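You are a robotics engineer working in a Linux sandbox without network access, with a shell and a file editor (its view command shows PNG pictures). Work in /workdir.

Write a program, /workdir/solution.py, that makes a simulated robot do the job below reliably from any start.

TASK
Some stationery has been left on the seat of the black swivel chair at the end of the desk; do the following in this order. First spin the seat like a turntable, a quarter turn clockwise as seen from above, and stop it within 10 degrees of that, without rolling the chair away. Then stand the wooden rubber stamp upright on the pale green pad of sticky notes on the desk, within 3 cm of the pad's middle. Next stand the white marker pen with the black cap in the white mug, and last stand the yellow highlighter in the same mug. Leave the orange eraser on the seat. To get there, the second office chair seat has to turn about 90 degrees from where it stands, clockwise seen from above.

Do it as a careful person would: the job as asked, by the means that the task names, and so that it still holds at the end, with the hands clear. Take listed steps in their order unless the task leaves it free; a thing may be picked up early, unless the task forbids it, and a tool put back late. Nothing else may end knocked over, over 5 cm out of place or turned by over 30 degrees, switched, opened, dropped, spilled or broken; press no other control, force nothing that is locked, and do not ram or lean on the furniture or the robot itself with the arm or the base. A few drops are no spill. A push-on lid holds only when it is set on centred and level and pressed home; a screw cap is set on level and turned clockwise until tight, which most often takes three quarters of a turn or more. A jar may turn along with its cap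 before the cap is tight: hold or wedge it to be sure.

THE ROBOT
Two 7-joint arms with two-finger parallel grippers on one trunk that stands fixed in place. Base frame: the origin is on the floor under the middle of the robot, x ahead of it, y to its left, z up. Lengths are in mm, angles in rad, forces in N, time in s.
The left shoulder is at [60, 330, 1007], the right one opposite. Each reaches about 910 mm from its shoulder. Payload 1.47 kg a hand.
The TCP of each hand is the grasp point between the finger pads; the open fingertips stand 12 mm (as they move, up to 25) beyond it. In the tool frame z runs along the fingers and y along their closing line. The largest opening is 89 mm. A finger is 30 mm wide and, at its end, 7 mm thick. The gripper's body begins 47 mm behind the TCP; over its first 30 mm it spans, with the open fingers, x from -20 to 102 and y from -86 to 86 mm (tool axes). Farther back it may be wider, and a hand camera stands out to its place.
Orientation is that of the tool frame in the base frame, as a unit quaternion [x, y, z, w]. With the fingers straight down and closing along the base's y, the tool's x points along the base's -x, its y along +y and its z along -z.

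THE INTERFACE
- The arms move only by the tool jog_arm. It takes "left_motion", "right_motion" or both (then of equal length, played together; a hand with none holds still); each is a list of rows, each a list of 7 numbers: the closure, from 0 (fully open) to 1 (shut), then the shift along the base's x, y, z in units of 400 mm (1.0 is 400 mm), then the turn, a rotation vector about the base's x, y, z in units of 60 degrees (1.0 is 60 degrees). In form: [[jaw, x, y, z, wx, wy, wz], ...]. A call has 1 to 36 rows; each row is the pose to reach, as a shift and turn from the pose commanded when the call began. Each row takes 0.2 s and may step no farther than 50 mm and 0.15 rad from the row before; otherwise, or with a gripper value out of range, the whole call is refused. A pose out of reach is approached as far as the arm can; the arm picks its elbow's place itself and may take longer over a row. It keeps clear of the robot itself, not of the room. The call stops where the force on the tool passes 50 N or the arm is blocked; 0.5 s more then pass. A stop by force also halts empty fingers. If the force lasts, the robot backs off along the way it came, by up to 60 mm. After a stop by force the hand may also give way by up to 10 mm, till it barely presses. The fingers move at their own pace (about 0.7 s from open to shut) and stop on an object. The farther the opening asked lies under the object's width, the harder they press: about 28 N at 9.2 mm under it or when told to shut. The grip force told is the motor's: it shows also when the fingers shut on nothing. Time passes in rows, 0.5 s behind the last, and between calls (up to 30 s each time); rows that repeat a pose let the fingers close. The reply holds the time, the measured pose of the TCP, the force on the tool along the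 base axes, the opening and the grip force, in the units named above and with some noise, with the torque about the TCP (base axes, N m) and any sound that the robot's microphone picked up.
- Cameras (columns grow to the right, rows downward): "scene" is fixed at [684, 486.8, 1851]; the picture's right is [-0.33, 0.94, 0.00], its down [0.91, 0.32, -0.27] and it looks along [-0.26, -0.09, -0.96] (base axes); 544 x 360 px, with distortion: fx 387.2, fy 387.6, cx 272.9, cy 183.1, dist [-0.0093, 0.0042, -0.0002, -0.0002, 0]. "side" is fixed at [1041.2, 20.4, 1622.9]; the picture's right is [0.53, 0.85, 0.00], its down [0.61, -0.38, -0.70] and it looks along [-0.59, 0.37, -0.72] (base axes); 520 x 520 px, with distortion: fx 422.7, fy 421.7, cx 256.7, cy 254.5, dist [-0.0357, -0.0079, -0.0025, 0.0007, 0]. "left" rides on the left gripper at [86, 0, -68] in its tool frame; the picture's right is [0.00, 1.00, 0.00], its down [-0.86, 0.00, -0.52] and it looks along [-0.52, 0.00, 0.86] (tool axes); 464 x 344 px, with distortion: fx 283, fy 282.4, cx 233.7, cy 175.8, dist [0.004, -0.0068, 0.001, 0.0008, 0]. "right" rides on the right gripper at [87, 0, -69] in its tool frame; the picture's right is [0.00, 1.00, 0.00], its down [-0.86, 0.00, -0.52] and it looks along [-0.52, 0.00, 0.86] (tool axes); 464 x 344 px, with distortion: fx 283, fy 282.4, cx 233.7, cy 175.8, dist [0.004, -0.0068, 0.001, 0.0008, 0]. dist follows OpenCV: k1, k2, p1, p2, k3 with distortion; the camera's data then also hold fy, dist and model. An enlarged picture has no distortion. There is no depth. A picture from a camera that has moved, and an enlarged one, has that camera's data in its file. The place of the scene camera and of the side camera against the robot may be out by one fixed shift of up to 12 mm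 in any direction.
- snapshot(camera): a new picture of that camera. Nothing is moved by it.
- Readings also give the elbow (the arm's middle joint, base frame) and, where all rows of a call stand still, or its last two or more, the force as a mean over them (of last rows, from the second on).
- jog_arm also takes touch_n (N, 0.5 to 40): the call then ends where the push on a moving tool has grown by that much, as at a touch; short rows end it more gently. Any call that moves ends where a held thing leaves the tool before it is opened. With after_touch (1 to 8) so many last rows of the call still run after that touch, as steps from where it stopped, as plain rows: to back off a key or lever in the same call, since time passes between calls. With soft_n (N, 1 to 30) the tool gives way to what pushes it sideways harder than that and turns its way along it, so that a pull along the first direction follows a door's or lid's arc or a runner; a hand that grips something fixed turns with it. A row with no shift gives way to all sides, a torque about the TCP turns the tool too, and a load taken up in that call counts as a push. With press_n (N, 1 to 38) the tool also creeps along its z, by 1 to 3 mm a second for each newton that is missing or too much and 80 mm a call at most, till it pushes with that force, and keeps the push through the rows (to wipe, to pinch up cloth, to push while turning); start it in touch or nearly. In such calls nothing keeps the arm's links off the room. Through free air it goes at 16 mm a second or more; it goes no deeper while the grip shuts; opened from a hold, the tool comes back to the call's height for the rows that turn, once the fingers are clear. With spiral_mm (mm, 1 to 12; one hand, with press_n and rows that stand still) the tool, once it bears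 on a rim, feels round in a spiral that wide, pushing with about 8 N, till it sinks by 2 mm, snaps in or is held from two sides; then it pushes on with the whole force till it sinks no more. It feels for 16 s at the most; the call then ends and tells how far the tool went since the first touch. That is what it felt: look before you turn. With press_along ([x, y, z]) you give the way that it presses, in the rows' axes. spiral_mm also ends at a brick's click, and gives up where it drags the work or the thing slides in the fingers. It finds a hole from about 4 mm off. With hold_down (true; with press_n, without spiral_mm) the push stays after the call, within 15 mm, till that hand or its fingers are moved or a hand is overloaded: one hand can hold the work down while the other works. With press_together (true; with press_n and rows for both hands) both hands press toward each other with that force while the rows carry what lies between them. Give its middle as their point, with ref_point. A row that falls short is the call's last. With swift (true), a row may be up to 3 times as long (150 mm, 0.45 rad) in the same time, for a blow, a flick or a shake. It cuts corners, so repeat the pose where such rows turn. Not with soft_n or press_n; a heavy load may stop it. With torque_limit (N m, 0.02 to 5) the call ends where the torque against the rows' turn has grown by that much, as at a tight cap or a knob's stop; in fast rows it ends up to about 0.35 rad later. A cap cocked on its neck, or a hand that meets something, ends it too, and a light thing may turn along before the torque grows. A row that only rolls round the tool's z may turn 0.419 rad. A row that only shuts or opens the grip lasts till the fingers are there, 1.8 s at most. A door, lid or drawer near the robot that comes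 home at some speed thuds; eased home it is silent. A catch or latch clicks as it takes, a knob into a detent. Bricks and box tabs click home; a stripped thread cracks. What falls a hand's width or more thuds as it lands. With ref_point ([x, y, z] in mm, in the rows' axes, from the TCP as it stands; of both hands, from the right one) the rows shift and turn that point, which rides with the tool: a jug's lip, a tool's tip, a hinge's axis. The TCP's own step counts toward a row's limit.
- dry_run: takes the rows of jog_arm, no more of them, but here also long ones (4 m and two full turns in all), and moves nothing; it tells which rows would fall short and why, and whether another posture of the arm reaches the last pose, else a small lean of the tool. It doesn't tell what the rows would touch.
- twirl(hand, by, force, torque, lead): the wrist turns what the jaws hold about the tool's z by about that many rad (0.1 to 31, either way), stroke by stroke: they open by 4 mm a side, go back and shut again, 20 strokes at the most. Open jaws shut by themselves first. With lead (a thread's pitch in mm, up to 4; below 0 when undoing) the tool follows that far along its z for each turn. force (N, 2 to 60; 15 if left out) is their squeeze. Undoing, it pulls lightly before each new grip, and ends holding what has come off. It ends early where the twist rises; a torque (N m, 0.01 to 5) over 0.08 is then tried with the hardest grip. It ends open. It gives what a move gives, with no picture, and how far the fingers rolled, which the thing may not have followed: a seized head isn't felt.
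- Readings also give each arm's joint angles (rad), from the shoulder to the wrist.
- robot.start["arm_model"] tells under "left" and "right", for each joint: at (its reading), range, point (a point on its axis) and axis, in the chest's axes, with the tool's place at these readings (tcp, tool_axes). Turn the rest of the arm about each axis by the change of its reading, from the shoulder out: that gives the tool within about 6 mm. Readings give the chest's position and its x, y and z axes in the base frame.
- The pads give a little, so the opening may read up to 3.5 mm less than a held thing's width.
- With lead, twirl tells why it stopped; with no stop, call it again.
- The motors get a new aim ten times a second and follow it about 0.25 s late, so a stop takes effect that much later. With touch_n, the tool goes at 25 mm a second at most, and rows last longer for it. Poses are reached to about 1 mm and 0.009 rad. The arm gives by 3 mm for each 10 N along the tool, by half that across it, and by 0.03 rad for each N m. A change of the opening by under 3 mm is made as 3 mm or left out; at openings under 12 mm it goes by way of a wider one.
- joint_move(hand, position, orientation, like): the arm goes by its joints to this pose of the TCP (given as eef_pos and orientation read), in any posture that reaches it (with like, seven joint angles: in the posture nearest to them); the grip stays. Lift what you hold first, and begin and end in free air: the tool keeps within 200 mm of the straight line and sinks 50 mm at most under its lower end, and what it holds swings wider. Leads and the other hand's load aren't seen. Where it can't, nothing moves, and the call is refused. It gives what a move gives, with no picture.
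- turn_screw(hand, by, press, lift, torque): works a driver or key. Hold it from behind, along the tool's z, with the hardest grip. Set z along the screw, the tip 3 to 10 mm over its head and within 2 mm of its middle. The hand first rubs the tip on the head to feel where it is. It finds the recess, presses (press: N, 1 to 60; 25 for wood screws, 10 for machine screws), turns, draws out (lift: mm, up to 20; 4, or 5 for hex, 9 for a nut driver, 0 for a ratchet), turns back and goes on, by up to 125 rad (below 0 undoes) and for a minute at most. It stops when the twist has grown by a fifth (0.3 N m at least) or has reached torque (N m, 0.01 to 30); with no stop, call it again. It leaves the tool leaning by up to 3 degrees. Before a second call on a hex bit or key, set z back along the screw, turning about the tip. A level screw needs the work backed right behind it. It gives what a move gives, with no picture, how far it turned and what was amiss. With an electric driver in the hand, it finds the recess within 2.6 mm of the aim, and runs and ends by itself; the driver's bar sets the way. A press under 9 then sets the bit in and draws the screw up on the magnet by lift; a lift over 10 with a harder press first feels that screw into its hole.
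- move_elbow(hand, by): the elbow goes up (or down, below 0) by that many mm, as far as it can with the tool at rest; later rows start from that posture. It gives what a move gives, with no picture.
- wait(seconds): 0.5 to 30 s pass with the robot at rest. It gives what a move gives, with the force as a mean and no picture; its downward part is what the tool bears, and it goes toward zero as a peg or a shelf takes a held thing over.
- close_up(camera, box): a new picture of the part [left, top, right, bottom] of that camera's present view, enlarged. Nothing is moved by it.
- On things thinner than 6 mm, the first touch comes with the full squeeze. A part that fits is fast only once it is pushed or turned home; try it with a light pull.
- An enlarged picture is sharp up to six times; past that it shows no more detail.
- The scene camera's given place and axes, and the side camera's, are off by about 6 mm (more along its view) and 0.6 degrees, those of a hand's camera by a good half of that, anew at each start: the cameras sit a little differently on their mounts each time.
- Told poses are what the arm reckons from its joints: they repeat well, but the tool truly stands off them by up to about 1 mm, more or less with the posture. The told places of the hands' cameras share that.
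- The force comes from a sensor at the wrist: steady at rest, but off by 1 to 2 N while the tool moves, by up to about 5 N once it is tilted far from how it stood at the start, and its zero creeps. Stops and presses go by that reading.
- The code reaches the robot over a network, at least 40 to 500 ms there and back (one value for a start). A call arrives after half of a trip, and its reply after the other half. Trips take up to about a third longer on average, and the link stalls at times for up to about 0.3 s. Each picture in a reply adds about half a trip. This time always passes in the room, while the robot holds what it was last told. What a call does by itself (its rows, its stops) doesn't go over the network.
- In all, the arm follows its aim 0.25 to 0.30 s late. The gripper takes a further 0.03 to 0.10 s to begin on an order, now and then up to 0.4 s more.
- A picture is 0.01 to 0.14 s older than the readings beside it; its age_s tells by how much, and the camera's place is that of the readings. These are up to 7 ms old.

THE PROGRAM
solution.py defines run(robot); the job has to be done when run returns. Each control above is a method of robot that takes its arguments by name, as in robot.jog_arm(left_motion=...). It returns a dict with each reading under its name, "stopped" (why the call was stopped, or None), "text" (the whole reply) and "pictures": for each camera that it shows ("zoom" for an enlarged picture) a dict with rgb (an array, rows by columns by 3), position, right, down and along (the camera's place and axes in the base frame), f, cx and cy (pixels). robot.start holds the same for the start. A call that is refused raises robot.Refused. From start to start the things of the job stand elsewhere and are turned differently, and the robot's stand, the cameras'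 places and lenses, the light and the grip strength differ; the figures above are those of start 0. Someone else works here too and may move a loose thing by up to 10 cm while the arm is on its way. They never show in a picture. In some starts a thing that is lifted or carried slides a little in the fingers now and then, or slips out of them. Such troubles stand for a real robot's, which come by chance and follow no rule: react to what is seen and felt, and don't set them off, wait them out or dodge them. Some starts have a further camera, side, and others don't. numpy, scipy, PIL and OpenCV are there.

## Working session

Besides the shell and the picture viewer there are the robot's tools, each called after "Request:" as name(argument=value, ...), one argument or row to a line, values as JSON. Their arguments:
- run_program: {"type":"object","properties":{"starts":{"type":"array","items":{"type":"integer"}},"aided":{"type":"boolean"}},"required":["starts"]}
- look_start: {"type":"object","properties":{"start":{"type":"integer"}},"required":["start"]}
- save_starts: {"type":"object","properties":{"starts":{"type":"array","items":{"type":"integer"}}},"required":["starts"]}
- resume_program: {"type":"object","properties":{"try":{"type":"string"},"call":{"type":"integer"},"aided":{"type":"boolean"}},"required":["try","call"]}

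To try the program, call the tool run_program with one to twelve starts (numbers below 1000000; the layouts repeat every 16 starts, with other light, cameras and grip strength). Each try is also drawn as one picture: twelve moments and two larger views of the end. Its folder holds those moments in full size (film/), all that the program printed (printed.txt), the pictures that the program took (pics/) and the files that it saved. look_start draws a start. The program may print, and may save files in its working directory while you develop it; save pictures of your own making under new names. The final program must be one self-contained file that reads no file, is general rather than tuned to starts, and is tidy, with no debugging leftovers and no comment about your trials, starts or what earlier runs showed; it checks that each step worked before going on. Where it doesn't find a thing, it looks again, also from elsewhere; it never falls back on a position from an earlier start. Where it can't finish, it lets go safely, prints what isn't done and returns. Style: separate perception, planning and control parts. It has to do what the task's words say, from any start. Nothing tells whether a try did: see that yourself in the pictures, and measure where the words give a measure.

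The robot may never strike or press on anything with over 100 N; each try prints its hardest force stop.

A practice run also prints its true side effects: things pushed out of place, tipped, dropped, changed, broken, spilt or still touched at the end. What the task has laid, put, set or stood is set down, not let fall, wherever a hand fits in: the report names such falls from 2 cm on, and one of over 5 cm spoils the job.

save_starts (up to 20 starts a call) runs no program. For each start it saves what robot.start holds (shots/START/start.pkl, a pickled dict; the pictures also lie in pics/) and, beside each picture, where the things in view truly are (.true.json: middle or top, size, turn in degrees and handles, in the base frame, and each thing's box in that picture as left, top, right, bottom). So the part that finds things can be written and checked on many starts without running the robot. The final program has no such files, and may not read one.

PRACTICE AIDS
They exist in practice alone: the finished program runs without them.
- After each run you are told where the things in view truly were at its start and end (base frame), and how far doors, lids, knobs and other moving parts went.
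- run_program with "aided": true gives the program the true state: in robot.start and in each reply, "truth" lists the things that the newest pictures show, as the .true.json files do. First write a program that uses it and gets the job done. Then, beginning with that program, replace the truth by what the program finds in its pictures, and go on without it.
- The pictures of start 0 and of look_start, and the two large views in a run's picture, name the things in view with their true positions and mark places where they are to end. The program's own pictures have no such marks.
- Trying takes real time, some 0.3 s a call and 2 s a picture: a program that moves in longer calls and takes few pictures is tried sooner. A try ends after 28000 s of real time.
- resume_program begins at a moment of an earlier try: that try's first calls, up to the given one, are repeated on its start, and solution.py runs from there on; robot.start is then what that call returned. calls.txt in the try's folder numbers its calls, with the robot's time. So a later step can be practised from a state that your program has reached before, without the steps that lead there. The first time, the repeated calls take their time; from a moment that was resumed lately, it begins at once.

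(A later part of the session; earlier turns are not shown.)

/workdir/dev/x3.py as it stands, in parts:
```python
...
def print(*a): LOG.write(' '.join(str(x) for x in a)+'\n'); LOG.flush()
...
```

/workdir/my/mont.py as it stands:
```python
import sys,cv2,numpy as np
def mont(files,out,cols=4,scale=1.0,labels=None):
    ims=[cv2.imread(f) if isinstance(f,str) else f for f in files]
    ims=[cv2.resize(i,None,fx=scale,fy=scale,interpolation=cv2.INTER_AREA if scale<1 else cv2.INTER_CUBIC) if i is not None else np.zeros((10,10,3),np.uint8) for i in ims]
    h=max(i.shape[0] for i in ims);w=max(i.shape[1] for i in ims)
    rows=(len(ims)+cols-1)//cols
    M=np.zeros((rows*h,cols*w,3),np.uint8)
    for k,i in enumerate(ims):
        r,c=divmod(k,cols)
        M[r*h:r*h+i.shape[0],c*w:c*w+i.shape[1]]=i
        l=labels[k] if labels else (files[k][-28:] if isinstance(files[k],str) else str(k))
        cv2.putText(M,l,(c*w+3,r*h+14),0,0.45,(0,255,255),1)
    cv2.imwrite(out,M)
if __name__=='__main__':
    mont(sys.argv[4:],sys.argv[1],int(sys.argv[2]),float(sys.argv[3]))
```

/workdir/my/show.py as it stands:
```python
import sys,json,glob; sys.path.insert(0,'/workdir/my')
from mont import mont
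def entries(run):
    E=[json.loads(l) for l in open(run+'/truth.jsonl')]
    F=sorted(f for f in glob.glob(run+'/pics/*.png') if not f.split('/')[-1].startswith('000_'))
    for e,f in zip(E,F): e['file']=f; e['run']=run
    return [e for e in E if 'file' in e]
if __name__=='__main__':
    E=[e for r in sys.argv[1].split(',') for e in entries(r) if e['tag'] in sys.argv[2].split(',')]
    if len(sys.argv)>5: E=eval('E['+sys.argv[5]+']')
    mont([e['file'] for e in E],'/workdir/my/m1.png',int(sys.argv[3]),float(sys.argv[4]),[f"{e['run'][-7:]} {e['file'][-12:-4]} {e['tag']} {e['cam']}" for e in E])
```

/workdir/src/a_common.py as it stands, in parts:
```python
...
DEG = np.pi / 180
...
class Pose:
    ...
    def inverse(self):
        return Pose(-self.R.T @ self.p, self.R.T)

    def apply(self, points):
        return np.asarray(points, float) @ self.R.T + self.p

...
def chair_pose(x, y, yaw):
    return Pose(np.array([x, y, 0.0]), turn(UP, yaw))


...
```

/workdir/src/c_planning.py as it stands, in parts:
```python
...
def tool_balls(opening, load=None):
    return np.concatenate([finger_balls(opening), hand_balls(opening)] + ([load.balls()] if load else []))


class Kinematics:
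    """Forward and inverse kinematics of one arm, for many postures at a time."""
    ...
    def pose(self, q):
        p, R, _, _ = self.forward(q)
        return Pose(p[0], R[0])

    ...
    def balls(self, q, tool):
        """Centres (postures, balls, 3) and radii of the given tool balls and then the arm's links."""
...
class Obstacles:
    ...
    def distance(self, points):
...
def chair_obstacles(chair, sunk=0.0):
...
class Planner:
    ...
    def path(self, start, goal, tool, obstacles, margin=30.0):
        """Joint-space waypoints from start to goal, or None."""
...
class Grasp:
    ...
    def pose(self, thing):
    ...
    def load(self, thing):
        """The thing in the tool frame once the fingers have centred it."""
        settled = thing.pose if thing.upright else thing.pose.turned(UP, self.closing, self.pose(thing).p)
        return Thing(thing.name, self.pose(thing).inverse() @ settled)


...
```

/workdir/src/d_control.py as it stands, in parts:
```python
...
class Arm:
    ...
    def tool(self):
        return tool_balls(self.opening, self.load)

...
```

View /workdir/my/m1.png

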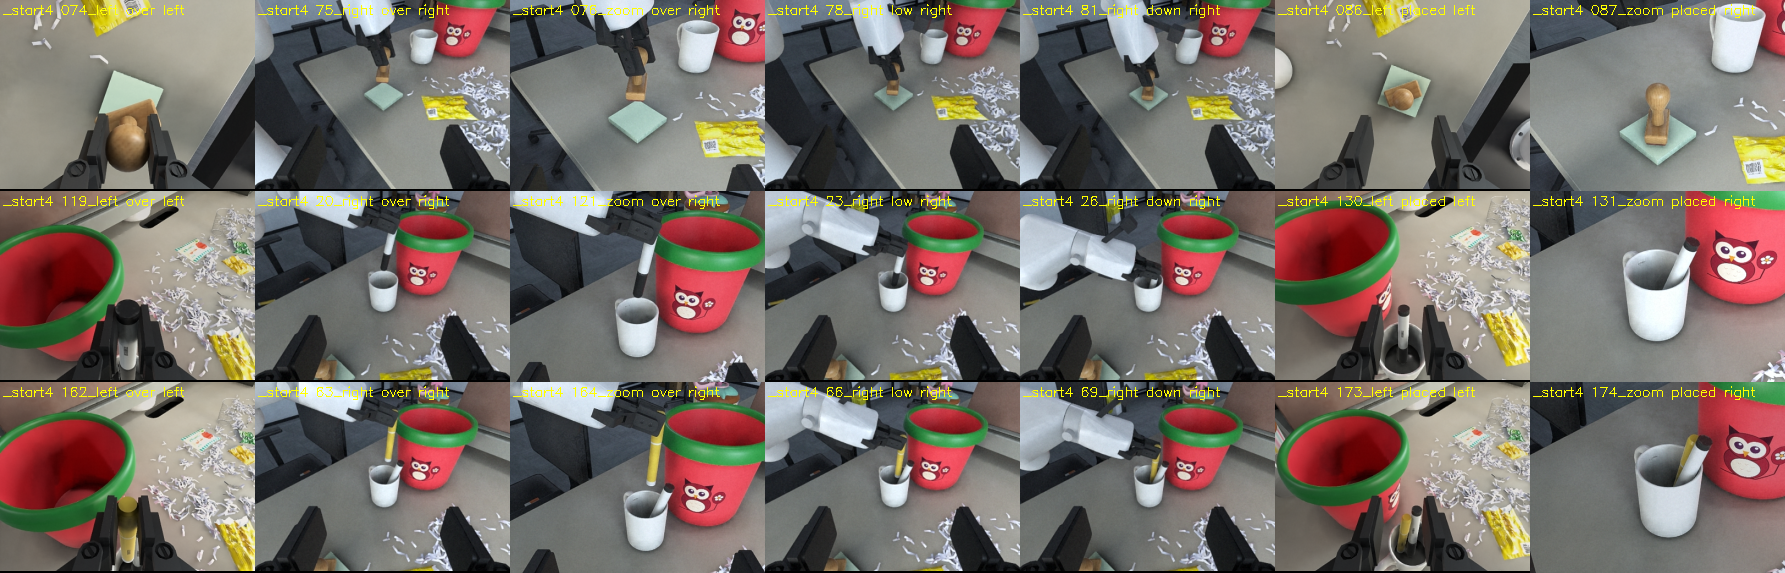

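Request:
run_program(
  starts=[104,105,106,107,108,111,116,118,119,121,123,126],
  aided=true,
)

```text
start 104: the program ran to its end; ended at 190 s after 180 calls; force stops 1, the hardest at 50 N; side effects: none; picture: runs/008_start104/film.png
truly, at the start (base frame, mm): second office chair seat middle [500.0, 550.0, 591.0], turned to 90.0 degrees (shut 0.0, open 90.0); rubber stamp middle [461.0, 361.0, 505.0], turned -90.0 degrees; sticky notes middle [424.0, -174.0, 755.0], turned -67.0 degrees; marker pen middle [369.0, 607.0, 475.0], turned 153.0 degrees; mug middle [575.0, -39.0, 797.0], turned -44.0 degrees; highlighter middle [368.0, 445.0, 474.0], turned -124.0 degrees
truly, at the end (base frame, mm): second office chair seat middle [602.0, 438.0, 591.0], turned to -7.2 degrees (shut 0.0, open 90.0); rubber stamp middle [425.0, -175.0, 799.0], turned -124.0 degrees; sticky notes middle [424.0, -174.0, 755.0], turned -67.0 degrees; marker pen middle [581.0, -33.0, 824.0], turned 171.0 degrees; mug middle [575.0, -39.0, 797.0], turned -44.0 degrees; highlighter middle [579.0, -15.0, 818.0], turned 165.0 degrees; green bin ring middle [775.0, -204.0, 938.0], turned -90.0 degrees; red bin middle [775.0, -204.0, 849.0], turned -90.0 degrees; wafer wrapper middle [470.0, -393.0, 756.0], turned -39.0 degrees
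truly, parts that move: second office chair seat turns from 0 (shut) to 90 (open) degrees: 90 at the start, -7.2 to 90 on the way, -7.2 at the end

start 105: the program ran to its end; ended at 189 s after 140 calls; force stops 0; side effects: none; picture: runs/008_start105/film.png
truly, at the start (base frame, mm): second office chair seat middle [500.0, 550.0, 591.0], turned to 90.0 degrees (shut 0.0, open 90.0); rubber stamp middle [695.0, 552.0, 505.0], turned -90.0 degrees; sticky notes middle [551.0, -36.0, 755.0], turned -16.0 degrees; marker pen middle [363.0, 365.0, 475.0], turned -79.0 degrees; mug middle [427.0, -204.0, 797.0], turned -138.0 degrees; highlighter middle [431.0, 503.0, 474.0], turned -53.0 degrees
truly, at the end (base frame, mm): second office chair seat middle [600.0, 450.0, 591.0], turned to 0.1 degrees (shut 0.0, open 90.0); rubber stamp middle [550.0, -36.0, 799.0], turned -167.0 degrees; sticky notes middle [551.0, -36.0, 755.0], turned -16.0 degrees; marker pen middle [448.0, -212.0, 823.0], turned -52.0 degrees; mug middle [427.0, -205.0, 797.0], turned -138.0 degrees; highlighter middle [462.0, -195.0, 817.0], turned 116.0 degrees; wafer wrapper middle [470.0, -393.0, 756.0], turned -39.0 degrees; green bin ring middle [775.0, -204.0, 938.0], turned -90.0 degrees; red bin middle [775.0, -204.0, 849.0], turned -90.0 degrees
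truly, parts that move: second office chair seat turns from 0 (shut) to 90 (open) degrees: 90 at the start, 0.1 to 90 on the way, 0.1 at the end

start 106: the program ran to its end; ended at 185 s after 164 calls; force stops 0; side effects: none; picture: runs/008_start106/film.png
truly, at the start (base frame, mm): second office chair seat middle [500.0, 550.0, 591.0], turned to 90.0 degrees (shut 0.0, open 90.0); rubber stamp middle [379.0, 425.0, 505.0], turned -90.0 degrees; sticky notes middle [337.0, -120.0, 755.0], turned 126.0 degrees; marker pen middle [475.0, 411.0, 475.0], turned -40.0 degrees; mug middle [509.0, -107.0, 797.0], turned 98.0 degrees; highlighter middle [683.0, 357.0, 474.0], turned -63.0 degrees
truly, at the end (base frame, mm): second office chair seat middle [600.0, 450.0, 591.0], turned to 0.1 degrees (shut 0.0, open 90.0); rubber stamp middle [338.0, -122.0, 799.0], turned -125.0 degrees; sticky notes middle [337.0, -120.0, 755.0], turned 126.0 degrees; marker pen middle [521.0, -143.0, 824.0], turned -59.0 degrees; mug middle [509.0, -107.0, 797.0], turned 98.0 degrees; highlighter middle [531.0, -127.0, 817.0], turned 123.0 degrees; green bin ring middle [775.0, -204.0, 938.0], turned -90.0 degrees; red bin middle [775.0, -204.0, 849.0], turned -90.0 degrees; wafer wrapper middle [470.0, -393.0, 756.0], turned -39.0 degrees
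truly, parts that move: second office chair seat turns from 0 (shut) to 90 (open) degrees: 90 at the start, 0 to 90 on the way, 0.1 at the end

start 107: the program ran to its end; ended at 1 s after 4 calls; force stops 0; side effects: none; picture: runs/008_start107/film.png
truly, at the start (base frame, mm): second office chair seat middle [500.0, 500.0, 591.0], turned to 90.0 degrees (shut 0.0, open 90.0); rubber stamp middle [473.0, 234.0, 505.0], turned -90.0 degrees; sticky notes middle [486.0, -230.0, 755.0], turned -175.0 degrees; marker pen middle [410.0, 306.0, 475.0], turned 84.0 degrees; mug middle [670.0, -65.0, 797.0], turned 22.0 degrees; highlighter middle [329.0, 344.0, 474.0], turned -126.0 degrees
truly, at the end (base frame, mm): second office chair seat middle [500.0, 500.0, 591.0], turned to 90.0 degrees (shut 0.0, open 90.0); rubber stamp middle [473.0, 234.0, 505.0], turned -90.0 degrees; sticky notes middle [486.0, -230.0, 755.0], turned -175.0 degrees; marker pen middle [410.0, 306.0, 475.0], turned 84.0 degrees; mug middle [670.0, -65.0, 797.0], turned 22.0 degrees; highlighter middle [329.0, 344.0, 474.0], turned -126.0 degrees
truly, parts that move: second office chair seat turns from 0 (shut) to 90 (open) degrees: 90 at the start, 90 to 90 on the way, 90 at the end

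start 108: the program ran to its end; ended at 243 s after 212 calls; force stops 0; side effects: none; picture: runs/008_start108/film.png
truly, at the start (base frame, mm): second office chair seat middle [500.0, 550.0, 591.0], turned to 90.0 degrees (shut 0.0, open 90.0); rubber stamp middle [559.0, 291.0, 505.0], turned -90.0 degrees; sticky notes middle [350.0, -227.0, 755.0], turned 71.0 degrees; marker pen middle [337.0, 471.0, 475.0], turned 98.0 degrees; mug middle [550.0, -148.0, 797.0], turned -109.0 degrees; highlighter middle [676.0, 335.0, 474.0], turned 91.0 degrees
truly, at the end (base frame, mm): second office chair seat middle [600.0, 449.0, 591.0], turned to -0.5 degrees (shut 0.0, open 90.0); rubber stamp middle [349.0, -226.0, 799.0], turned -133.0 degrees; sticky notes middle [350.0, -227.0, 755.0], turned 71.0 degrees; marker pen middle [559.0, -148.0, 822.0], turned -65.0 degrees; mug middle [550.0, -148.0, 797.0], turned -109.0 degrees; highlighter middle [576.0, -142.0, 818.0], turned 103.0 degrees; green bin ring middle [775.0, -204.0, 938.0], turned -90.0 degrees; red bin middle [775.0, -204.0, 849.0], turned -90.0 degrees; wafer wrapper middle [470.0, -393.0, 756.0], turned -39.0 degrees; pink star cap middle [978.0, -84.0, 994.0], turned -90.0 degrees; cupcake lid middle [977.0, -84.0, 870.0], turned -90.0 degrees
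truly, parts that move: second office chair seat turns from 0 (shut) to 90 (open) degrees: 90 at the start, -0.5 to 90 on the way, -0.5 at the end

start 111: the program ran to its end; ended at 157 s after 135 calls; force stops 0; side effects: none; picture: runs/008_start111/film.png
truly, at the start (base frame, mm): second office chair seat middle [500.0, 550.0, 591.0], turned to 90.0 degrees (shut 0.0, open 90.0); rubber stamp middle [620.0, 450.0, 505.0], turned -90.0 degrees; sticky notes middle [329.0, 1.0, 755.0], turned 101.0 degrees; marker pen middle [392.0, 503.0, 475.0], turned -45.0 degrees; mug middle [583.0, -166.0, 797.0], turned -68.0 degrees; highlighter middle [563.0, 307.0, 474.0], turned 116.0 degrees
truly, at the end (base frame, mm): second office chair seat middle [600.0, 450.0, 591.0], turned to 0.0 degrees (shut 0.0, open 90.0); rubber stamp middle [329.0, 1.0, 799.0], turned -101.0 degrees; sticky notes middle [329.0, 1.0, 755.0], turned 101.0 degrees; marker pen middle [588.0, -164.0, 824.0], turned -48.0 degrees; mug middle [583.0, -166.0, 797.0], turned -68.0 degrees; highlighter middle [595.0, -146.0, 817.0], turned -42.0 degrees; green bin ring middle [775.0, -204.0, 938.0], turned -90.0 degrees; red bin middle [775.0, -204.0, 849.0], turned -90.0 degrees; wafer wrapper middle [470.0, -393.0, 756.0], turned -39.0 degrees; pink star cap middle [978.0, -84.0, 994.0], turned -90.0 degrees; cupcake lid middle [977.0, -84.0, 870.0], turned -90.0 degrees
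truly, parts that move: second office chair seat turns from 0 (shut) to 90 (open) degrees: 90 at the start, -0 to 90.1 on the way, 0 at the end

start 116: the program ran to its end; ended at 181 s after 150 calls; force stops 0; side effects: none; picture: runs/008_start116/film.png
truly, at the start (base frame, mm): second office chair seat middle [500.0, 500.0, 591.0], turned to 90.0 degrees (shut 0.0, open 90.0); rubber stamp middle [441.0, 278.0, 505.0], turned -90.0 degrees; sticky notes middle [364.0, -304.0, 755.0], turned 5.0 degrees; marker pen middle [618.0, 438.0, 475.0], turned -17.0 degrees; mug middle [602.0, -219.0, 797.0], turned 79.0 degrees; highlighter middle [524.0, 254.0, 474.0], turned 64.0 degrees
truly, at the end (base frame, mm): second office chair seat middle [600.0, 400.0, 591.0], turned to 0.1 degrees (shut 0.0, open 90.0); rubber stamp middle [365.0, -304.0, 799.0], turned -134.0 degrees; sticky notes middle [364.0, -304.0, 755.0], turned 5.0 degrees; marker pen middle [612.0, -252.0, 824.0], turned 142.0 degrees; mug middle [602.0, -219.0, 797.0], turned 79.0 degrees; highlighter middle [619.0, -236.0, 818.0], turned -42.0 degrees; green bin ring middle [775.0, -254.0, 938.0], turned -90.0 degrees; red bin middle [775.0, -254.0, 849.0], turned -90.0 degrees; wafer wrapper middle [470.0, -443.0, 756.0], turned -39.0 degrees; pink star cap middle [978.0, -134.0, 994.0], turned -90.0 degrees; cupcake lid middle [977.0, -134.0, 870.0], turned -90.0 degrees; cupcake bottle middle [978.0, -134.0, 835.0], turned -90.0 degrees; toffee wrapper middle [574.0, -733.0, 757.0], turned -110.0 degrees
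truly, parts that move: second office chair seat turns from 0 (shut) to 90 (open) degrees: 90 at the start, 0.1 to 90.1 on the way, 0.1 at the end

start 118: the program ran to its end; ended at 171 s after 135 calls; force stops 0; side effects: none; picture: runs/008_start118/film.png
truly, at the start (base frame, mm): second office chair seat middle [500.0, 550.0, 591.0], turned to 90.0 degrees (shut 0.0, open 90.0); rubber stamp middle [698.0, 457.0, 505.0], turned -90.0 degrees; sticky notes middle [389.0, -201.0, 755.0], turned -176.0 degrees; marker pen middle [535.0, 342.0, 475.0], turned 99.0 degrees; mug middle [582.0, -105.0, 797.0], turned 119.0 degrees; highlighter middle [649.0, 269.0, 474.0], turned 63.0 degrees
truly, at the end (base frame, mm): second office chair seat middle [600.0, 450.0, 591.0], turned to 0.2 degrees (shut 0.0, open 90.0); rubber stamp middle [390.0, -201.0, 799.0], turned 152.0 degrees; sticky notes middle [389.0, -201.0, 755.0], turned -176.0 degrees; marker pen middle [603.0, -135.0, 823.0], turned -35.0 degrees; mug middle [583.0, -105.0, 797.0], turned 119.0 degrees; highlighter middle [613.0, -118.0, 818.0], turned -42.0 degrees; green bin ring middle [775.0, -204.0, 938.0], turned -90.0 degrees; red bin middle [775.0, -204.0, 849.0], turned -90.0 degrees; wafer wrapper middle [470.0, -393.0, 756.0], turned -39.0 degrees; pink star cap middle [978.0, -84.0, 994.0], turned -90.0 degrees; cupcake lid middle [977.0, -84.0, 870.0], turned -90.0 degrees; cupcake bottle middle [978.0, -84.0, 835.0], turned -90.0 degrees
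truly, parts that move: second office chair seat turns from 0 (shut) to 90 (open) degrees: 90 at the start, 0.1 to 90.1 on the way, 0.2 at the end

start 119: the program ran to its end; ended at 173 s after 142 calls; force stops 0; side effects: none; picture: runs/008_start119/film.png
truly, at the start (base frame, mm): second office chair seat middle [500.0, 550.0, 591.0], turned to 90.0 degrees (shut 0.0, open 90.0); rubber stamp middle [554.0, 315.0, 505.0], turned -90.0 degrees; sticky notes middle [360.0, -171.0, 755.0], turned 179.0 degrees; marker pen middle [385.0, 342.0, 475.0], turned 97.0 degrees; mug middle [482.0, 25.0, 797.0], turned 19.0 degrees; highlighter middle [620.0, 498.0, 474.0], turned 48.0 degrees
truly, at the end (base frame, mm): second office chair seat middle [600.0, 451.0, 591.0], turned to 0.4 degrees (shut 0.0, open 90.0); rubber stamp middle [361.0, -173.0, 799.0], turned -127.0 degrees; sticky notes middle [360.0, -171.0, 755.0], turned 179.0 degrees; marker pen middle [469.0, -1.0, 824.0], turned -74.0 degrees; mug middle [482.0, 25.0, 797.0], turned 19.0 degrees; highlighter middle [483.0, 13.0, 817.0], turned -69.0 degrees; green bin ring middle [775.0, -204.0, 938.0], turned -90.0 degrees; red bin middle [775.0, -204.0, 849.0], turned -90.0 degrees
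truly, parts that move: second office chair seat turns from 0 (shut) to 90 (open) degrees: 90 at the start, 0.4 to 90 on the way, 0.4 at the end

start 121: the program ran to its end; ended at 200 s after 140 calls; force stops 0; side effects: none; picture: runs/008_start121/film.png
truly, at the start (base frame, mm): second office chair seat middle [500.0, 550.0, 591.0], turned to 90.0 degrees (shut 0.0, open 90.0); rubber stamp middle [695.0, 552.0, 505.0], turned -90.0 degrees; sticky notes middle [551.0, -36.0, 755.0], turned -16.0 degrees; marker pen middle [363.0, 365.0, 475.0], turned -79.0 degrees; mug middle [427.0, -204.0, 797.0], turned -138.0 degrees; highlighter middle [431.0, 503.0, 474.0], turned -53.0 degrees
truly, at the end (base frame, mm): second office chair seat middle [600.0, 450.0, 591.0], turned to 0.1 degrees (shut 0.0, open 90.0); rubber stamp middle [552.0, -35.0, 799.0], turned -167.0 degrees; sticky notes middle [551.0, -36.0, 755.0], turned -16.0 degrees; marker pen middle [449.0, -212.0, 823.0], turned -53.0 degrees; mug middle [427.0, -205.0, 797.0], turned -138.0 degrees; highlighter middle [462.0, -195.0, 817.0], turned 117.0 degrees; wafer wrapper middle [470.0, -393.0, 756.0], turned -39.0 degrees; green bin ring middle [775.0, -204.0, 938.0], turned -90.0 degrees; red bin middle [775.0, -204.0, 849.0], turned -90.0 degrees
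truly, parts that move: second office chair seat turns from 0 (shut) to 90 (open) degrees: 90 at the start, 0 to 90 on the way, 0.1 at the end

start 123: the program ran to its end; ended at 183 s after 150 calls; force stops 0; side effects: none; picture: runs/008_start123/film.png
truly, at the start (base frame, mm): second office chair seat middle [500.0, 500.0, 591.0], turned to 90.0 degrees (shut 0.0, open 90.0); rubber stamp middle [473.0, 234.0, 505.0], turned -90.0 degrees; sticky notes middle [486.0, -230.0, 755.0], turned -175.0 degrees; marker pen middle [410.0, 306.0, 475.0], turned 84.0 degrees; mug middle [670.0, -65.0, 797.0], turned 22.0 degrees; highlighter middle [329.0, 344.0, 474.0], turned -126.0 degrees
truly, at the end (base frame, mm): second office chair seat middle [600.0, 400.0, 591.0], turned to -0.0 degrees (shut 0.0, open 90.0); rubber stamp middle [487.0, -231.0, 799.0], turned -119.0 degrees; sticky notes middle [486.0, -230.0, 755.0], turned -174.0 degrees; marker pen middle [669.0, -84.0, 824.0], turned -28.0 degrees; mug middle [670.0, -65.0, 797.0], turned 22.0 degrees; highlighter middle [674.0, -66.0, 818.0], turned 151.0 degrees; green bin ring middle [775.0, -254.0, 938.0], turned -90.0 degrees; red bin middle [775.0, -254.0, 849.0], turned -90.0 degrees; pink star cap middle [978.0, -134.0, 994.0], turned -90.0 degrees; cupcake lid middle [977.0, -134.0, 870.0], turned -90.0 degrees; cupcake bottle middle [978.0, -134.0, 835.0], turned -90.0 degrees; wafer wrapper middle [470.0, -443.0, 756.0], turned -39.0 degrees
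truly, parts that move: second office chair seat turns from 0 (shut) to 90 (open) degrees: 90 at the start, -0 to 90.2 on the way, -0 at the end

start 126: the program ran to its end; ended at 270 s after 204 calls; force stops 0; side effects: none; picture: runs/008_start126/film.png
truly, at the start (base frame, mm): second office chair seat middle [600.0, 350.0, 591.0], turned to 90.0 degrees (shut 0.0, open 90.0); rubber stamp middle [643.0, 325.0, 505.0], turned -90.0 degrees; sticky notes middle [457.0, -397.0, 755.0], turned -10.0 degrees; marker pen middle [508.0, 63.0, 475.0], turned 40.0 degrees; mug middle [496.0, -280.0, 797.0], turned 13.0 degrees; highlighter middle [786.0, 102.0, 474.0], turned 5.0 degrees
truly, at the end (base frame, mm): second office chair seat middle [700.0, 250.0, 591.0], turned to -0.1 degrees (shut 0.0, open 90.0); rubber stamp middle [458.0, -396.0, 799.0], turned 157.0 degrees; sticky notes middle [457.0, -397.0, 755.0], turned -10.0 degrees; marker pen middle [485.0, -302.0, 824.0], turned -61.0 degrees; mug middle [496.0, -280.0, 797.0], turned 13.0 degrees; highlighter middle [497.0, -287.0, 816.0], turned 121.0 degrees; wafer wrapper middle [570.0, -593.0, 756.0], turned -39.0 degrees; green bin ring middle [875.0, -404.0, 938.0], turned -90.0 degrees
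truly, parts that move: second office chair seat turns from 0 (shut) to 90 (open) degrees: 90 at the start, -0.2 to 90 on the way, -0.1 at the end
```

```bash
cd /workdir; for s in 104 106 107 108 126; do echo == $s; grep -v -E "target off \[0. 0. 0.\]" runs/008_start$s/log.txt | sed -e "s/'size': \[[^]]*\], //; s/, 'foot_top_z.*}//; s/'centre': //; s/Grasp//" | cut -c1-150 | grep -v -E "^    (gripped|low|down)" | uniq -c | sed 's/^ *1 //' ; done; for s in 105 111 116 118 119 121 123; do echo == $s; grep -E "STOP|SOUND|TROUBLE|no path|travel|target moved" runs/008_start$s/log.txt | uniq -c; done
```

```text
== 104
turn force [ 0.  -4.1 -0.2] 60.1
seat -0.0
rubber stamp slant 20 (flipped=False, slant=20, closing=2.792526803190927, roll=0.0) moved 0.0
   touched False grip 31.2 [-0.5 -0.1 -0.1] [-0.  -0.1  0.3]
    lifted n 46 open 31.2 off [-0.2  0.1 -0.4] {[418.0, 508.0, 623.0], 'yaw': -180.0, 'tilt': 0
    over n 54 open 31.2 off [ 0.6 -1.9 -0.5] {[424.0, -174.0, 859.0], 'yaw': -124.0, 'tilt': 0
   touch True [ 0.7 -0.5 -0.2] [-0.2 -0.2  0.4]
   placed {[425.0, -175.0, 799.0], 'yaw': -124.0, 'tilt': 0 [ 1. -1. 39.] seat -0.0
marker pen slant 80 (flipped=True, slant=80, closing=0.0, roll=0.0) moved 0.0
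   STOP 78 jog_arm stopped in row 5 (left hand): the force on the tool passed its limit at 50 N (the readings are from after the stop); the commanded 
TROUBLE moved late 9.899494936611665
    {[664.0, 574.0, 475.0], 'yaw': 60.0, 'tilt': 0
marker pen slant 80 (flipped=True, slant=80, closing=0.0, roll=0.0) moved 0.0
TROUBLE moved late 11.40175425099138
    {[673.0, 563.0, 475.0], 'yaw': 57.0, 'tilt': 0
marker pen slant 70 (flipped=True, slant=70, closing=0.0, roll=0.0) moved 0.0
   touched False grip 16.8 [-0.6  0.6 -0.4] [-0.2 -0.5  0.1]
    lifted n 125 open 16.8 off [-0.1 -1.4 -0.5] {[664.0, 542.0, 593.0], 'yaw': 56.0, 'tilt': 1
   travel it found no way there; nothing moved
    over n 133 open 16.8 off [ 1.8 -0.6  0.2] {[575.0, -30.0, 951.0], 'yaw': 161.0, 'tilt': 79
   touch True [ 0.  -0.2 -1.3] [-0.6 -0.5  0.5]
   placed {[581.0, -32.0, 824.0], 'yaw': 162.0, 'tilt': 73 [19.7 -6.2 66. ] seat -7.2
highlighter slant 80 (flipped=True, slant=80, closing=0.0, roll=0.0) moved 0.0
   touched False grip 16.0 [-0.8  0.3 -0.1] [-0.2 -0.2  0.3]
    lifted n 164 open 16.0 off [-0.  -0.1 -0.4] {[522.0, 575.0, 595.0], 'yaw': 139.0, 'tilt': 0
    over n 170 open 15.6 off [1.  1.1 0.9] {[575.0, -15.0, 944.0], 'yaw': 159.0, 'tilt': 79
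   touch True [ 0.1 -0.6 -0.9] [-0.3 -0.5  0.3]
   placed {[579.0, -15.0, 818.0], 'yaw': 165.0, 'tilt': 75 [17.7 10.8 60. ] seat -7.2
== 106
turn force [ 1.1 -0.1 -0.2] 60.1
seat 0.1
rubber stamp slant 20 (flipped=False, slant=20, closing=2.792526803190927, roll=0.0) moved 0.0
   touched False grip 31.3 [-0.2 -0.5  0.5] [-0.  -0.2 -0. ]
    lifted n 45 open 31.3 off [-0.9  0.   0.6] {[482.0, 591.0, 622.0], 'yaw': -180.0, 'tilt': 0
    over n 52 open 31.3 off [2.4 0.  0.4] {[339.0, -122.0, 860.0], 'yaw': -125.0, 'tilt': 5
   touch True [0.2 0.1 1.6] [ 0.2 -0.2 -0.5]
   placed {[338.0, -122.0, 799.0], 'yaw': -125.0, 'tilt': 0 [ 1. -2. 39.] seat 0.1
marker pen slant 80 (flipped=False, slant=80, closing=0.0, roll=0.0) moved 0.0
   touched False grip 19.9 [-0.5  0.3 -0.7] [-0.1  0.1 -0.4]
   STOP 84 jog_arm stopped in row 8 (left hand): the held thing left the tool; the commanded pose is now the measured one
    lifted n 85 open 0.0 off [ 34.5  -0.3 101. ] {[445.0, 454.0, 475.0], 'yaw': -130.0, 'tilt': 0
TROUBLE lost in lift
    {[445.0, 454.0, 475.0], 'yaw': -130.0, 'tilt': 0
marker pen slant 80 (flipped=False, slant=80, closing=0.0, roll=0.0) moved 0.0
   touched False grip 19.9 [ 0.3  0.1 -0.4] [-0.3  0.1 -0.4]
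    lifted n 110 open 19.9 off [-0.1 -0.1 -0.1] {[438.0, 446.0, 595.0], 'yaw': -129.0, 'tilt': 0
   travel it found no way there; nothing moved
    over n 116 open 19.9 off [ 0.7  0.7 -1.7] {[517.0, -136.0, 950.0], 'yaw': -59.0, 'tilt': 79
   touch True [ 0.2 -0.1 -1.2] [ 0.1 -0.2  0. ]
   placed {[522.0, -142.0, 824.0], 'yaw': -55.0, 'tilt': 74 [ 10.4 -16.2  66. ] seat 0.1
highlighter slant 80 (flipped=True, slant=80, closing=0.0, roll=0.0) moved 0.0
   touched False grip 15.5 [ 0.2 -1.3  0.5] [-0.1 -0.2  0. ]
    lifted n 148 open 15.5 off [-0.2  0.2 -0.4] {[416.0, 272.0, 594.0], 'yaw': -153.0, 'tilt': 1
    over n 154 open 15.5 off [ 0.6 -0.1  3.5] {[530.0, -116.0, 943.0], 'yaw': 152.0, 'tilt': 81
   touch True [ 0.1 -0.3  1.1] [-0.1 -0.5  0. ]
   placed {[531.0, -127.0, 817.0], 'yaw': 123.0, 'tilt': 75 [19.4 -1.2 59. ] seat 0.1
== 107
      6    no path
Traceback (most recent call last):
  File "solution.py", line 744, in run
    try: run2(robot)
         ~~~~^^^^^^^
  File "solution.py", line 775, in run2
    P=[p for p in P if p[1]==P[0][1]]; w=go(L,[p[0] for p in P]); made=P[0][1]
                                         ~~^^^^^^^^^^^^^^^^^^^^^
  File "solution.py", line 769, in go
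    raise Trouble('no way')
<run_path>.Trouble: no way

== 108
turn force [-1.7 -0.1 -0.3] 59.6
seat -0.5
rubber stamp slant 20 (flipped=False, slant=20, closing=2.792526803190927, roll=0.0) moved 0.0
   touched False grip 31.2 [-0.2 -0.  -0.2] [-0.1  0.8 -0.7]
    lifted n 45 open 31.2 off [-0.5 -1.1 -0.8] {[349.0, 411.0, 624.0], 'yaw': 180.0, 'tilt': 0
    over n 52 open 31.2 off [-0.7  1.2 -0.7] {[349.0, -227.0, 860.0], 'yaw': -133.0, 'tilt': 0
   touch True [ 1.  -0.3  0.3] [0.3 0.  0. ]
   placed {[349.0, -226.0, 799.0], 'yaw': -133.0, 'tilt': 0 [-1.  1. 39.] seat -0.5
marker pen slant 80 (flipped=True, slant=80, closing=0.0, roll=0.0) moved 0.0
   touched False grip 16.7 [0.5 0.2 0.1] [ 0.1 -0.4  0.4]
   STOP 86 jog_arm stopped in row 8 (left hand): the held thing left the tool; the commanded pose is now the measured one
    lifted n 87 open 0.0 off [ 35.7  -1.1 114.3] {[497.0, 608.0, 475.0], 'yaw': 7.0, 'tilt': 0
TROUBLE lost in lift
    {[497.0, 608.0, 475.0], 'yaw': 7.0, 'tilt': 0
marker pen slant 80 (flipped=False, slant=80, closing=0.0, roll=0.0) moved 0.0
TROUBLE moved late 53.009433122794285
    {[454.0, 577.0, 475.0], 'yaw': 5.0, 'tilt': 0
marker pen slant 80 (flipped=False, slant=80, closing=0.0, roll=0.0) moved 0.0
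   touched False grip 20.5 [ 0.1  0.7 -0.2] [-0.1  0.6  0.2]
    lifted n 132 open 20.0 off [ 0.4  2.3 -1. ] {[465.0, 575.0, 596.0], 'yaw': 6.0, 'tilt': 1
    over n 139 open 20.0 off [-0.8  2.1 -1. ] {[566.0, -137.0, 949.0], 'yaw': -25.0, 'tilt': 79
   touch True [-0.5 -0.6  1. ] [ 0.6 -1.4 -0.7]
   placed {[571.0, -143.0, 823.0], 'yaw': -34.0, 'tilt': 72 [ 14.8 -13.   65. ] seat -0.5
highlighter slant 90 (flipped=True, slant=90, closing=0.0, roll=0.0) moved 0.0
   touched False grip 15.6 [ 0.6 -0.   0.2] [0.2 0.  0.1]
   STOP 170 jog_arm stopped in row 8 (left hand): the held thing left the tool; the commanded pose is now the measured one
    lifted n 171 open 0.0 off [ 24.8   0.4 106.7] {[360.0, 276.0, 474.0], 'yaw': 2.0, 'tilt': 0
TROUBLE lost in lift
    {[360.0, 276.0, 474.0], 'yaw': 2.0, 'tilt': 0
highlighter slant 90 (flipped=True, slant=90, closing=0.0, roll=0.0) moved 0.0
   touched False grip 15.6 [-0.1 -0.4  0.7] [0.2 0.  0.1]
    lifted n 196 open 15.6 off [-0.2 -0.3  1. ] {[360.0, 277.0, 593.0], 'yaw': 2.0, 'tilt': 1
    over n 203 open 15.6 off [-0.8  0.9  5.7] {[576.0, -131.0, 941.0], 'yaw': 123.0, 'tilt': 85
   touch True [ 0.3 -0.2  2.2] [ 0.5  0.2 -1.8]
   placed {[576.0, -142.0, 818.0], 'yaw': 103.0, 'tilt': 79 [ 19.8 -12.   60. ] seat -0.5
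== 126
turn force [-2.7  1.2  1.6] 59.6
seat -0.1
rubber stamp slant 35 (flipped=False, slant=35, closing=3.490658503988659, roll=0.0) moved 0.0
   touched False grip 30.7 [-0.1 -0.3 -0.2] [-0.5 -0.3 -0.5]
    lifted n 46 open 30.3 off [-0.9 -1.  -0.6] {[663.0, 242.0, 620.0], 'yaw': 178.0, 'tilt': 4
    over n 52 open 30.3 off [-2.6 -0.6 -0.3] {[458.0, -395.0, 858.0], 'yaw': 157.0, 'tilt': 3
   touch True [ 0.4 -0.2  2. ] [-0.3 -0.1  0. ]
   placed {[458.0, -396.0, 799.0], 'yaw': 157.0, 'tilt': 0 [ 1.  1. 39.] seat -0.1
marker pen slant 80 (flipped=False, slant=80, closing=0.0, roll=0.0) moved 0.0
   touched False grip 20.4 [ 0.2 -0.5 -0.1] [-0.1  0.8 -0. ]
   STOP 82 jog_arm stopped in row 7 (left hand): the held thing left the tool; the commanded pose is now the measured one
    lifted n 83 open 0.0 off [29.3 -0.6 97.8] {[426.0, 327.0, 475.0], 'yaw': -50.0, 'tilt': 18
TROUBLE lost in lift
    {[426.0, 327.0, 475.0], 'yaw': -50.0, 'tilt': 18
marker pen slant 80 (flipped=False, slant=80, closing=0.0, roll=0.0) moved 0.0
   touched False grip 19.2 [-0.4  0.6 -0.3] [-0.1  0.6  0.2]
    lifted n 108 open 19.2 off [ 1.   1.2 -0.7] {[432.0, 317.0, 595.0], 'yaw': -50.0, 'tilt': 19
    over n 113 open 18.9 off [ 0.1  0.2 -1. ] {[483.0, -294.0, 949.0], 'yaw': -54.0, 'tilt': 79
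   touch True [ 0.1  0.1 -0.5] [-0.4 -0.4  0.2]
   placed {[487.0, -301.0, 824.0], 'yaw': -54.0, 'tilt': 74 [  9.5 -16.7  66. ] seat -0.1
highlighter slant 80 (flipped=True, slant=80, closing=0.0, roll=0.0) moved 0.0
   touched False grip 15.9 [-0.5  0.2  0.5] [-0.2  0.   0. ]
   STOP 144 jog_arm stopped in row 7 (left hand): the held thing left the tool; the commanded pose is now the measured one
    lifted n 145 open 0.0 off [28.3 -0.3 97.9] {[449.0, 83.0, 474.0], 'yaw': -84.0, 'tilt': 0
TROUBLE lost in lift
    {[449.0, 83.0, 474.0], 'yaw': -84.0, 'tilt': 0
highlighter slant 80 (flipped=True, slant=80, closing=0.0, roll=0.0) moved 0.0
TROUBLE moved late 78.26237921249265
    {[520.0, 118.0, 474.0], 'yaw': -81.0, 'tilt': 162
highlighter slant 80 (flipped=True, slant=80, closing=0.0, roll=0.0) moved 0.0
   touched False grip 15.9 [-0.2 -0.7 -0.1] [-0.1  0.2  0.1]
    lifted n 189 open 15.9 off [-0.5 -0.1  1. ] {[518.0, 129.0, 593.0], 'yaw': -81.0, 'tilt': 162
    over n 195 open 15.5 off [-3.9 -0.  -2.2] {[493.0, -279.0, 940.0], 'yaw': 125.0, 'tilt': 102
   touch True [-0.1  0.1  2.5] [-0.2 -0.7 -0.5]
   placed {[497.0, -287.0, 816.0], 'yaw': 121.0, 'tilt': 110 [19.5 -2.7 58. ] seat -0.1
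== 105
      2    no path
== 111
== 116
== 118
== 119
== 121
      2    no path
== 123
      3    no path
```

```bash
cd /workdir; python3 - <<'EOF'
import sys; sys.path.insert(0,'my')
from show import entries
from mont import mont
E=entries('runs/008_start104')
E=[e for e in E if 72<e['n']<100]
for e in E: print(e['n'],e['tag'],e['cam'],e['state']['left_eef_pos'],e['state']['left_orientation'],e['state']['left_joint angles'])
E=[e for e in E if e['tag'] in('hover','near','trouble')][:5]
mont([e['file'] for e in E],'my/m1.png',3,1.0,[f"{e['n']} {e['tag']} {e['cam']}" for e in E])
EOF
ls runs/008_start104/film
```

```text
76 hover left [629.3, 526.1, 614.2] [-0.521, 0.849, 0.047, 0.072] [-0.201, 1.005, -0.119, 1.674, -0.094, 0.354, -2.213]
77 hover left [629.3, 526.1, 614.2] [-0.521, 0.849, 0.047, 0.072] [-0.201, 1.005, -0.119, 1.674, -0.094, 0.354, -2.213]
79 near left [631.5, 532.0, 539.1] [-0.516, 0.852, 0.034, 0.084] [-0.246, 1.22, -0.091, 1.534, -0.112, 0.246, -2.217]
82 trouble scene [628.6, 527.3, 614.4] [-0.522, 0.848, 0.048, 0.075] [-0.213, 1.002, -0.108, 1.681, -0.131, 0.347, -2.185]
83 trouble left [628.6, 527.3, 614.4] [-0.522, 0.848, 0.048, 0.075] [-0.213, 1.002, -0.108, 1.681, -0.131, 0.347, -2.185]
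84 any scene [628.6, 527.3, 614.4] [-0.522, 0.848, 0.048, 0.075] [-0.213, 1.002, -0.108, 1.681, -0.131, 0.347, -2.185]
88 survey left [442.4, 401.4, 883.0] [-0.343, 0.936, -0.028, -0.076] [-0.349, -0.047, 0.126, 2.327, 0.094, 1.007, -2.721]
89 survey left [442.4, 401.4, 883.0] [-0.343, 0.936, -0.028, -0.076] [-0.349, -0.047, 0.126, 2.327, 0.094, 1.007, -2.721]
91 target right [442.5, 401.3, 882.8] [-0.343, 0.936, -0.028, -0.077] [-0.349, -0.045, 0.126, 2.325, 0.094, 1.009, -2.719]
92 target right [442.5, 401.3, 882.8] [-0.343, 0.936, -0.028, -0.077] [-0.349, -0.045, 0.126, 2.325, 0.094, 1.009, -2.719]
96 hover left [635.3, 519.1, 613.9] [-0.497, 0.863, 0.044, 0.076] [-0.192, 1.011, -0.115, 1.669, -0.087, 0.342, -2.264]
97 hover left [635.3, 519.1, 613.9] [-0.497, 0.863, 0.044, 0.076] [-0.192, 1.011, -0.115, 1.669, -0.087, 0.342, -2.264]
99 near left [639.8, 524.5, 524.0] [-0.499, 0.862, 0.043, 0.075] [-0.222, 1.283, -0.098, 1.445, -0.099, 0.293, -2.243]
00_0s.png
01_18s.png
02_31s.png
03_47s.png
04_66s.png
05_81s.png
06_93s.png
07_107s.png
08_116s.png
09_147s.png
10_169s.png
11_190s.png
```

View /workdir/my/m1.png

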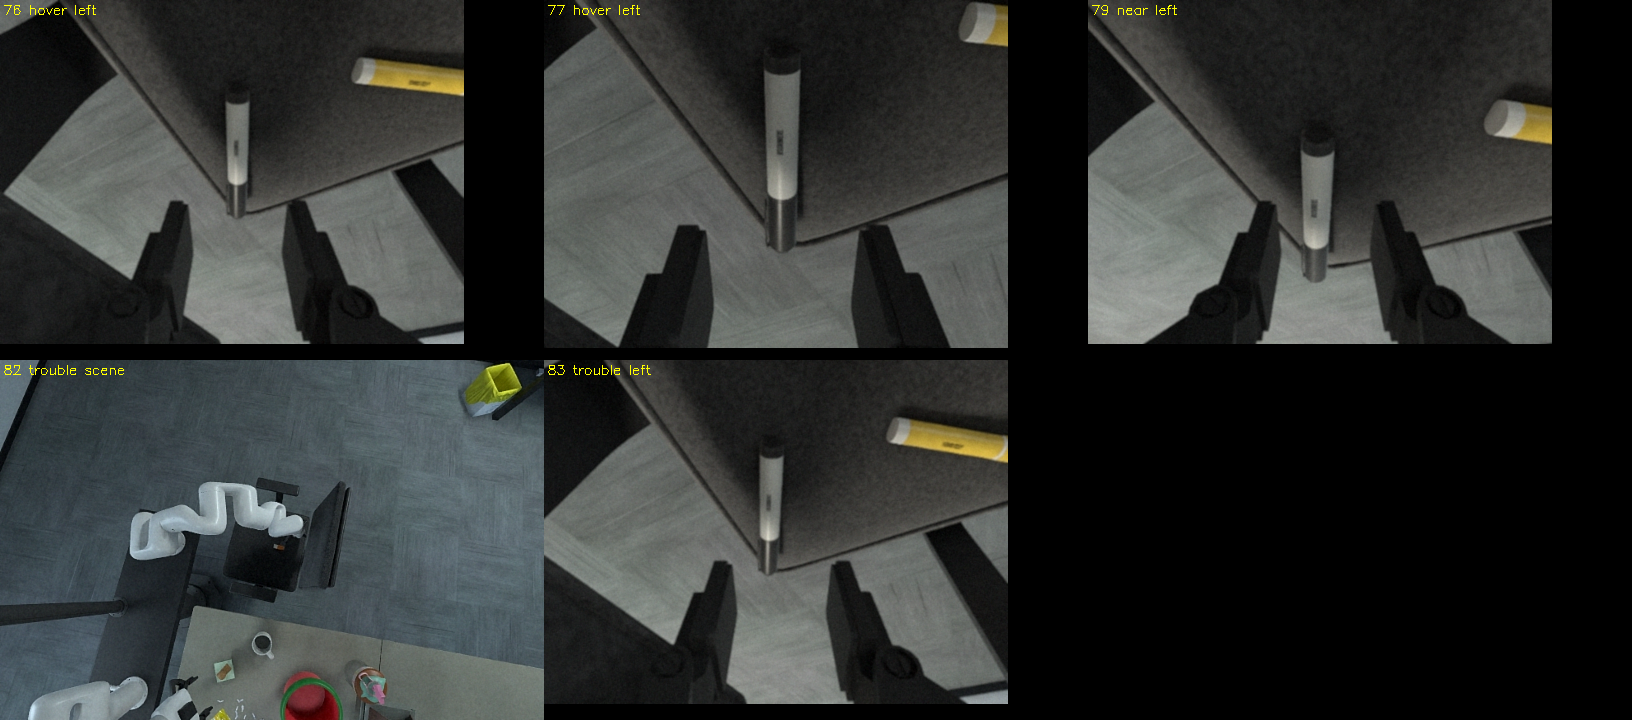

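```bash
cd /workdir; cat src/[a-c]_*.py > dev/lib.py; cat > dev/t7.py <<'EOF'
from lib import *
import pickle,sys
np.set_printoptions(precision=1,suppress=True,linewidth=200)
d=pickle.load(open('../shots/8/start.pkl','rb')); K=Kinematics(d,'left')
for q,ang in (([-0.201,1.005,-0.119,1.674,-0.094,0.354,-2.213],0),([-0.246,1.22,-0.091,1.534,-0.112,0.246,-2.217],0),([-0.246,1.22,-0.091,1.534,-0.112,0.246,-2.217],-3.3),([-0.222,1.283,-0.098,1.445,-0.099,0.293,-2.243],-7.2)):
    c=chair_pose(500,450,(-90+ang)*DEG); ob=chair_obstacles(c); tool=tool_balls(40)
    C,r=K.balls(np.array(q),tool); g=ob.distance(C[0])-r; o=np.argsort(g)[:4]
    print(K.pose(q).p)
    for i in o: print('  ',i,g[i].round(1),tool[i] if i<len(tool) else r[i],c.inverse().apply(C[0,i]))
EOF
cd dev; python3 t7.py; cd ..; sed -n 76,82p runs/008_start104/calls.txt; grep STOP runs/008_start104/log.txt; python3 my/mont.py my/m1.png 2 1.3 runs/008_start104/film/07_107s.png runs/008_start104/film/06_93s.png
```

```text
[629.7 527.1 614.9]
   46 23.2 [  0.  -53.  -48.9  16. ] [-45.4 173.4 662.8]
   47 35.7 [  0. -32. -68.  25.] [-51.9 153.2 681.7]
   45 36.8 [  0.  -37.  -30.9  14. ] [-55.5 160.4 645.2]
   48 40.4 [   0.  -22. -100.   34.] [-51.4 141.9 713.3]
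[631.5 532.9 539.4]
   46 17.9 [  0.  -53.  -48.9  16. ] [-51.  173.1 589. ]
   45 30.7 [  0.  -37.  -30.9  14. ] [-61.1 160.9 570.8]
   47 30.9 [  0. -32. -68.  25.] [-58.  152.4 607.2]
   48 36.5 [   0.  -22. -100.   34.] [-58.  140.1 638.3]
[631.5 532.9 539.4]
   46 21.1 [  0.  -53.  -48.9  16. ] [-60.9 169.9 589. ]
   47 34.5 [  0. -32. -68.  25.] [-66.7 148.9 607.2]
   45 34.5 [  0.  -37.  -30.9  14. ] [-70.3 157.1 570.8]
   48 40.0 [   0.  -22. -100.   34.] [-65.9 136.6 638.3]
[640.2 525.  524.5]
   46 14.6 [  0.  -53.  -48.9  16. ] [-63.8 175.2 572.8]
   47 27.7 [  0. -32. -68.  25.] [-68.9 154.5 591.6]
   45 30.0 [  0.  -37.  -30.9  14. ] [-72.8 161.7 555. ]
   48 32.5 [   0.  -22. -100.   34.] [-67.7 143.  623. ]
76 88.4 s snapshot
77 88.5 s close_up
78 90.3 s jog_arm
79 90.3 s snapshot
80 91.7 s jog_arm
81 93.2 s wait
82 93.3 s snapshot
   STOP 78 jog_arm stopped in row 5 (left hand): the force on the tool passed its limit at 50 N (the readings are from after the stop); the commanded pose is now the measured one
```

View /workdir/my/m1.png

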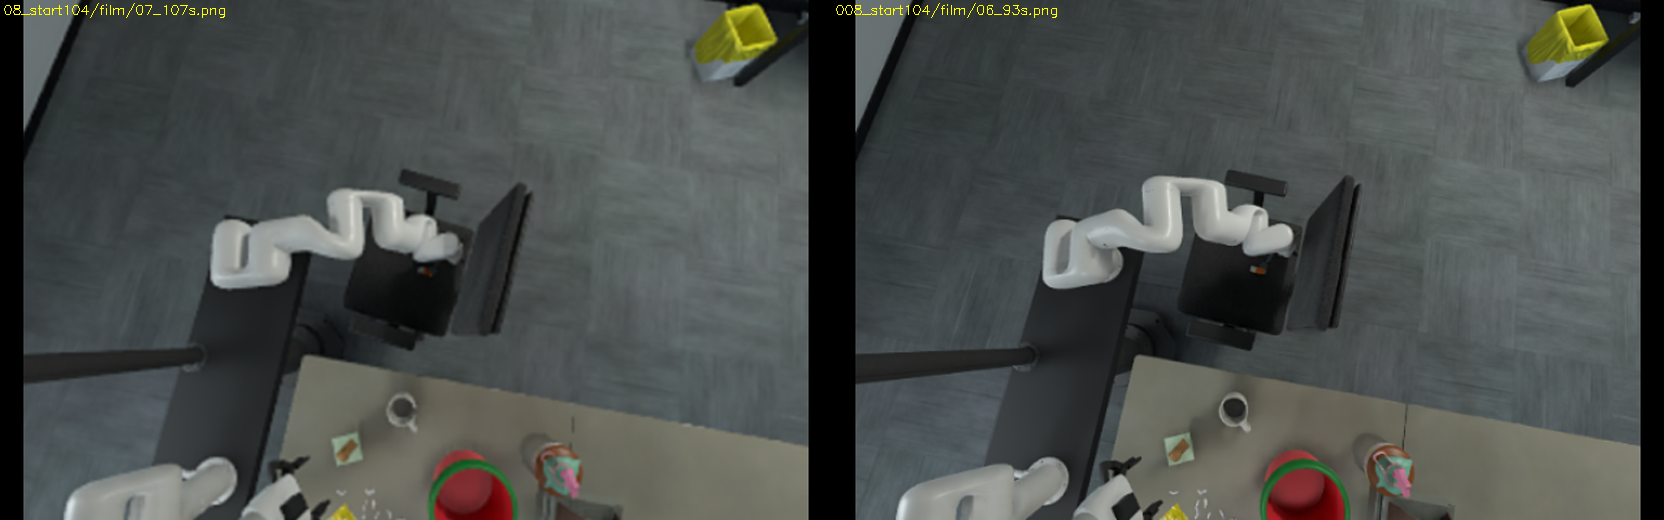

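```bash
cd /workdir; python3 - <<'EOF'
import sys,glob,cv2,numpy as np; sys.path.insert(0,'my')
from show import entries
from mont import mont
E=[e for r in sorted(glob.glob('runs/00[78]_*')) for e in entries(r) if e['tag']=='chair0' and e['cam']=='side']
ims=[(255*(cv2.imread(e['file'])/255)**.55).astype(np.uint8) for e in E[:15]]
mont(ims,'my/m1.png',5,.7,[e['run'][-8:] for e in E])
EOF
```

```text
(no output)
```

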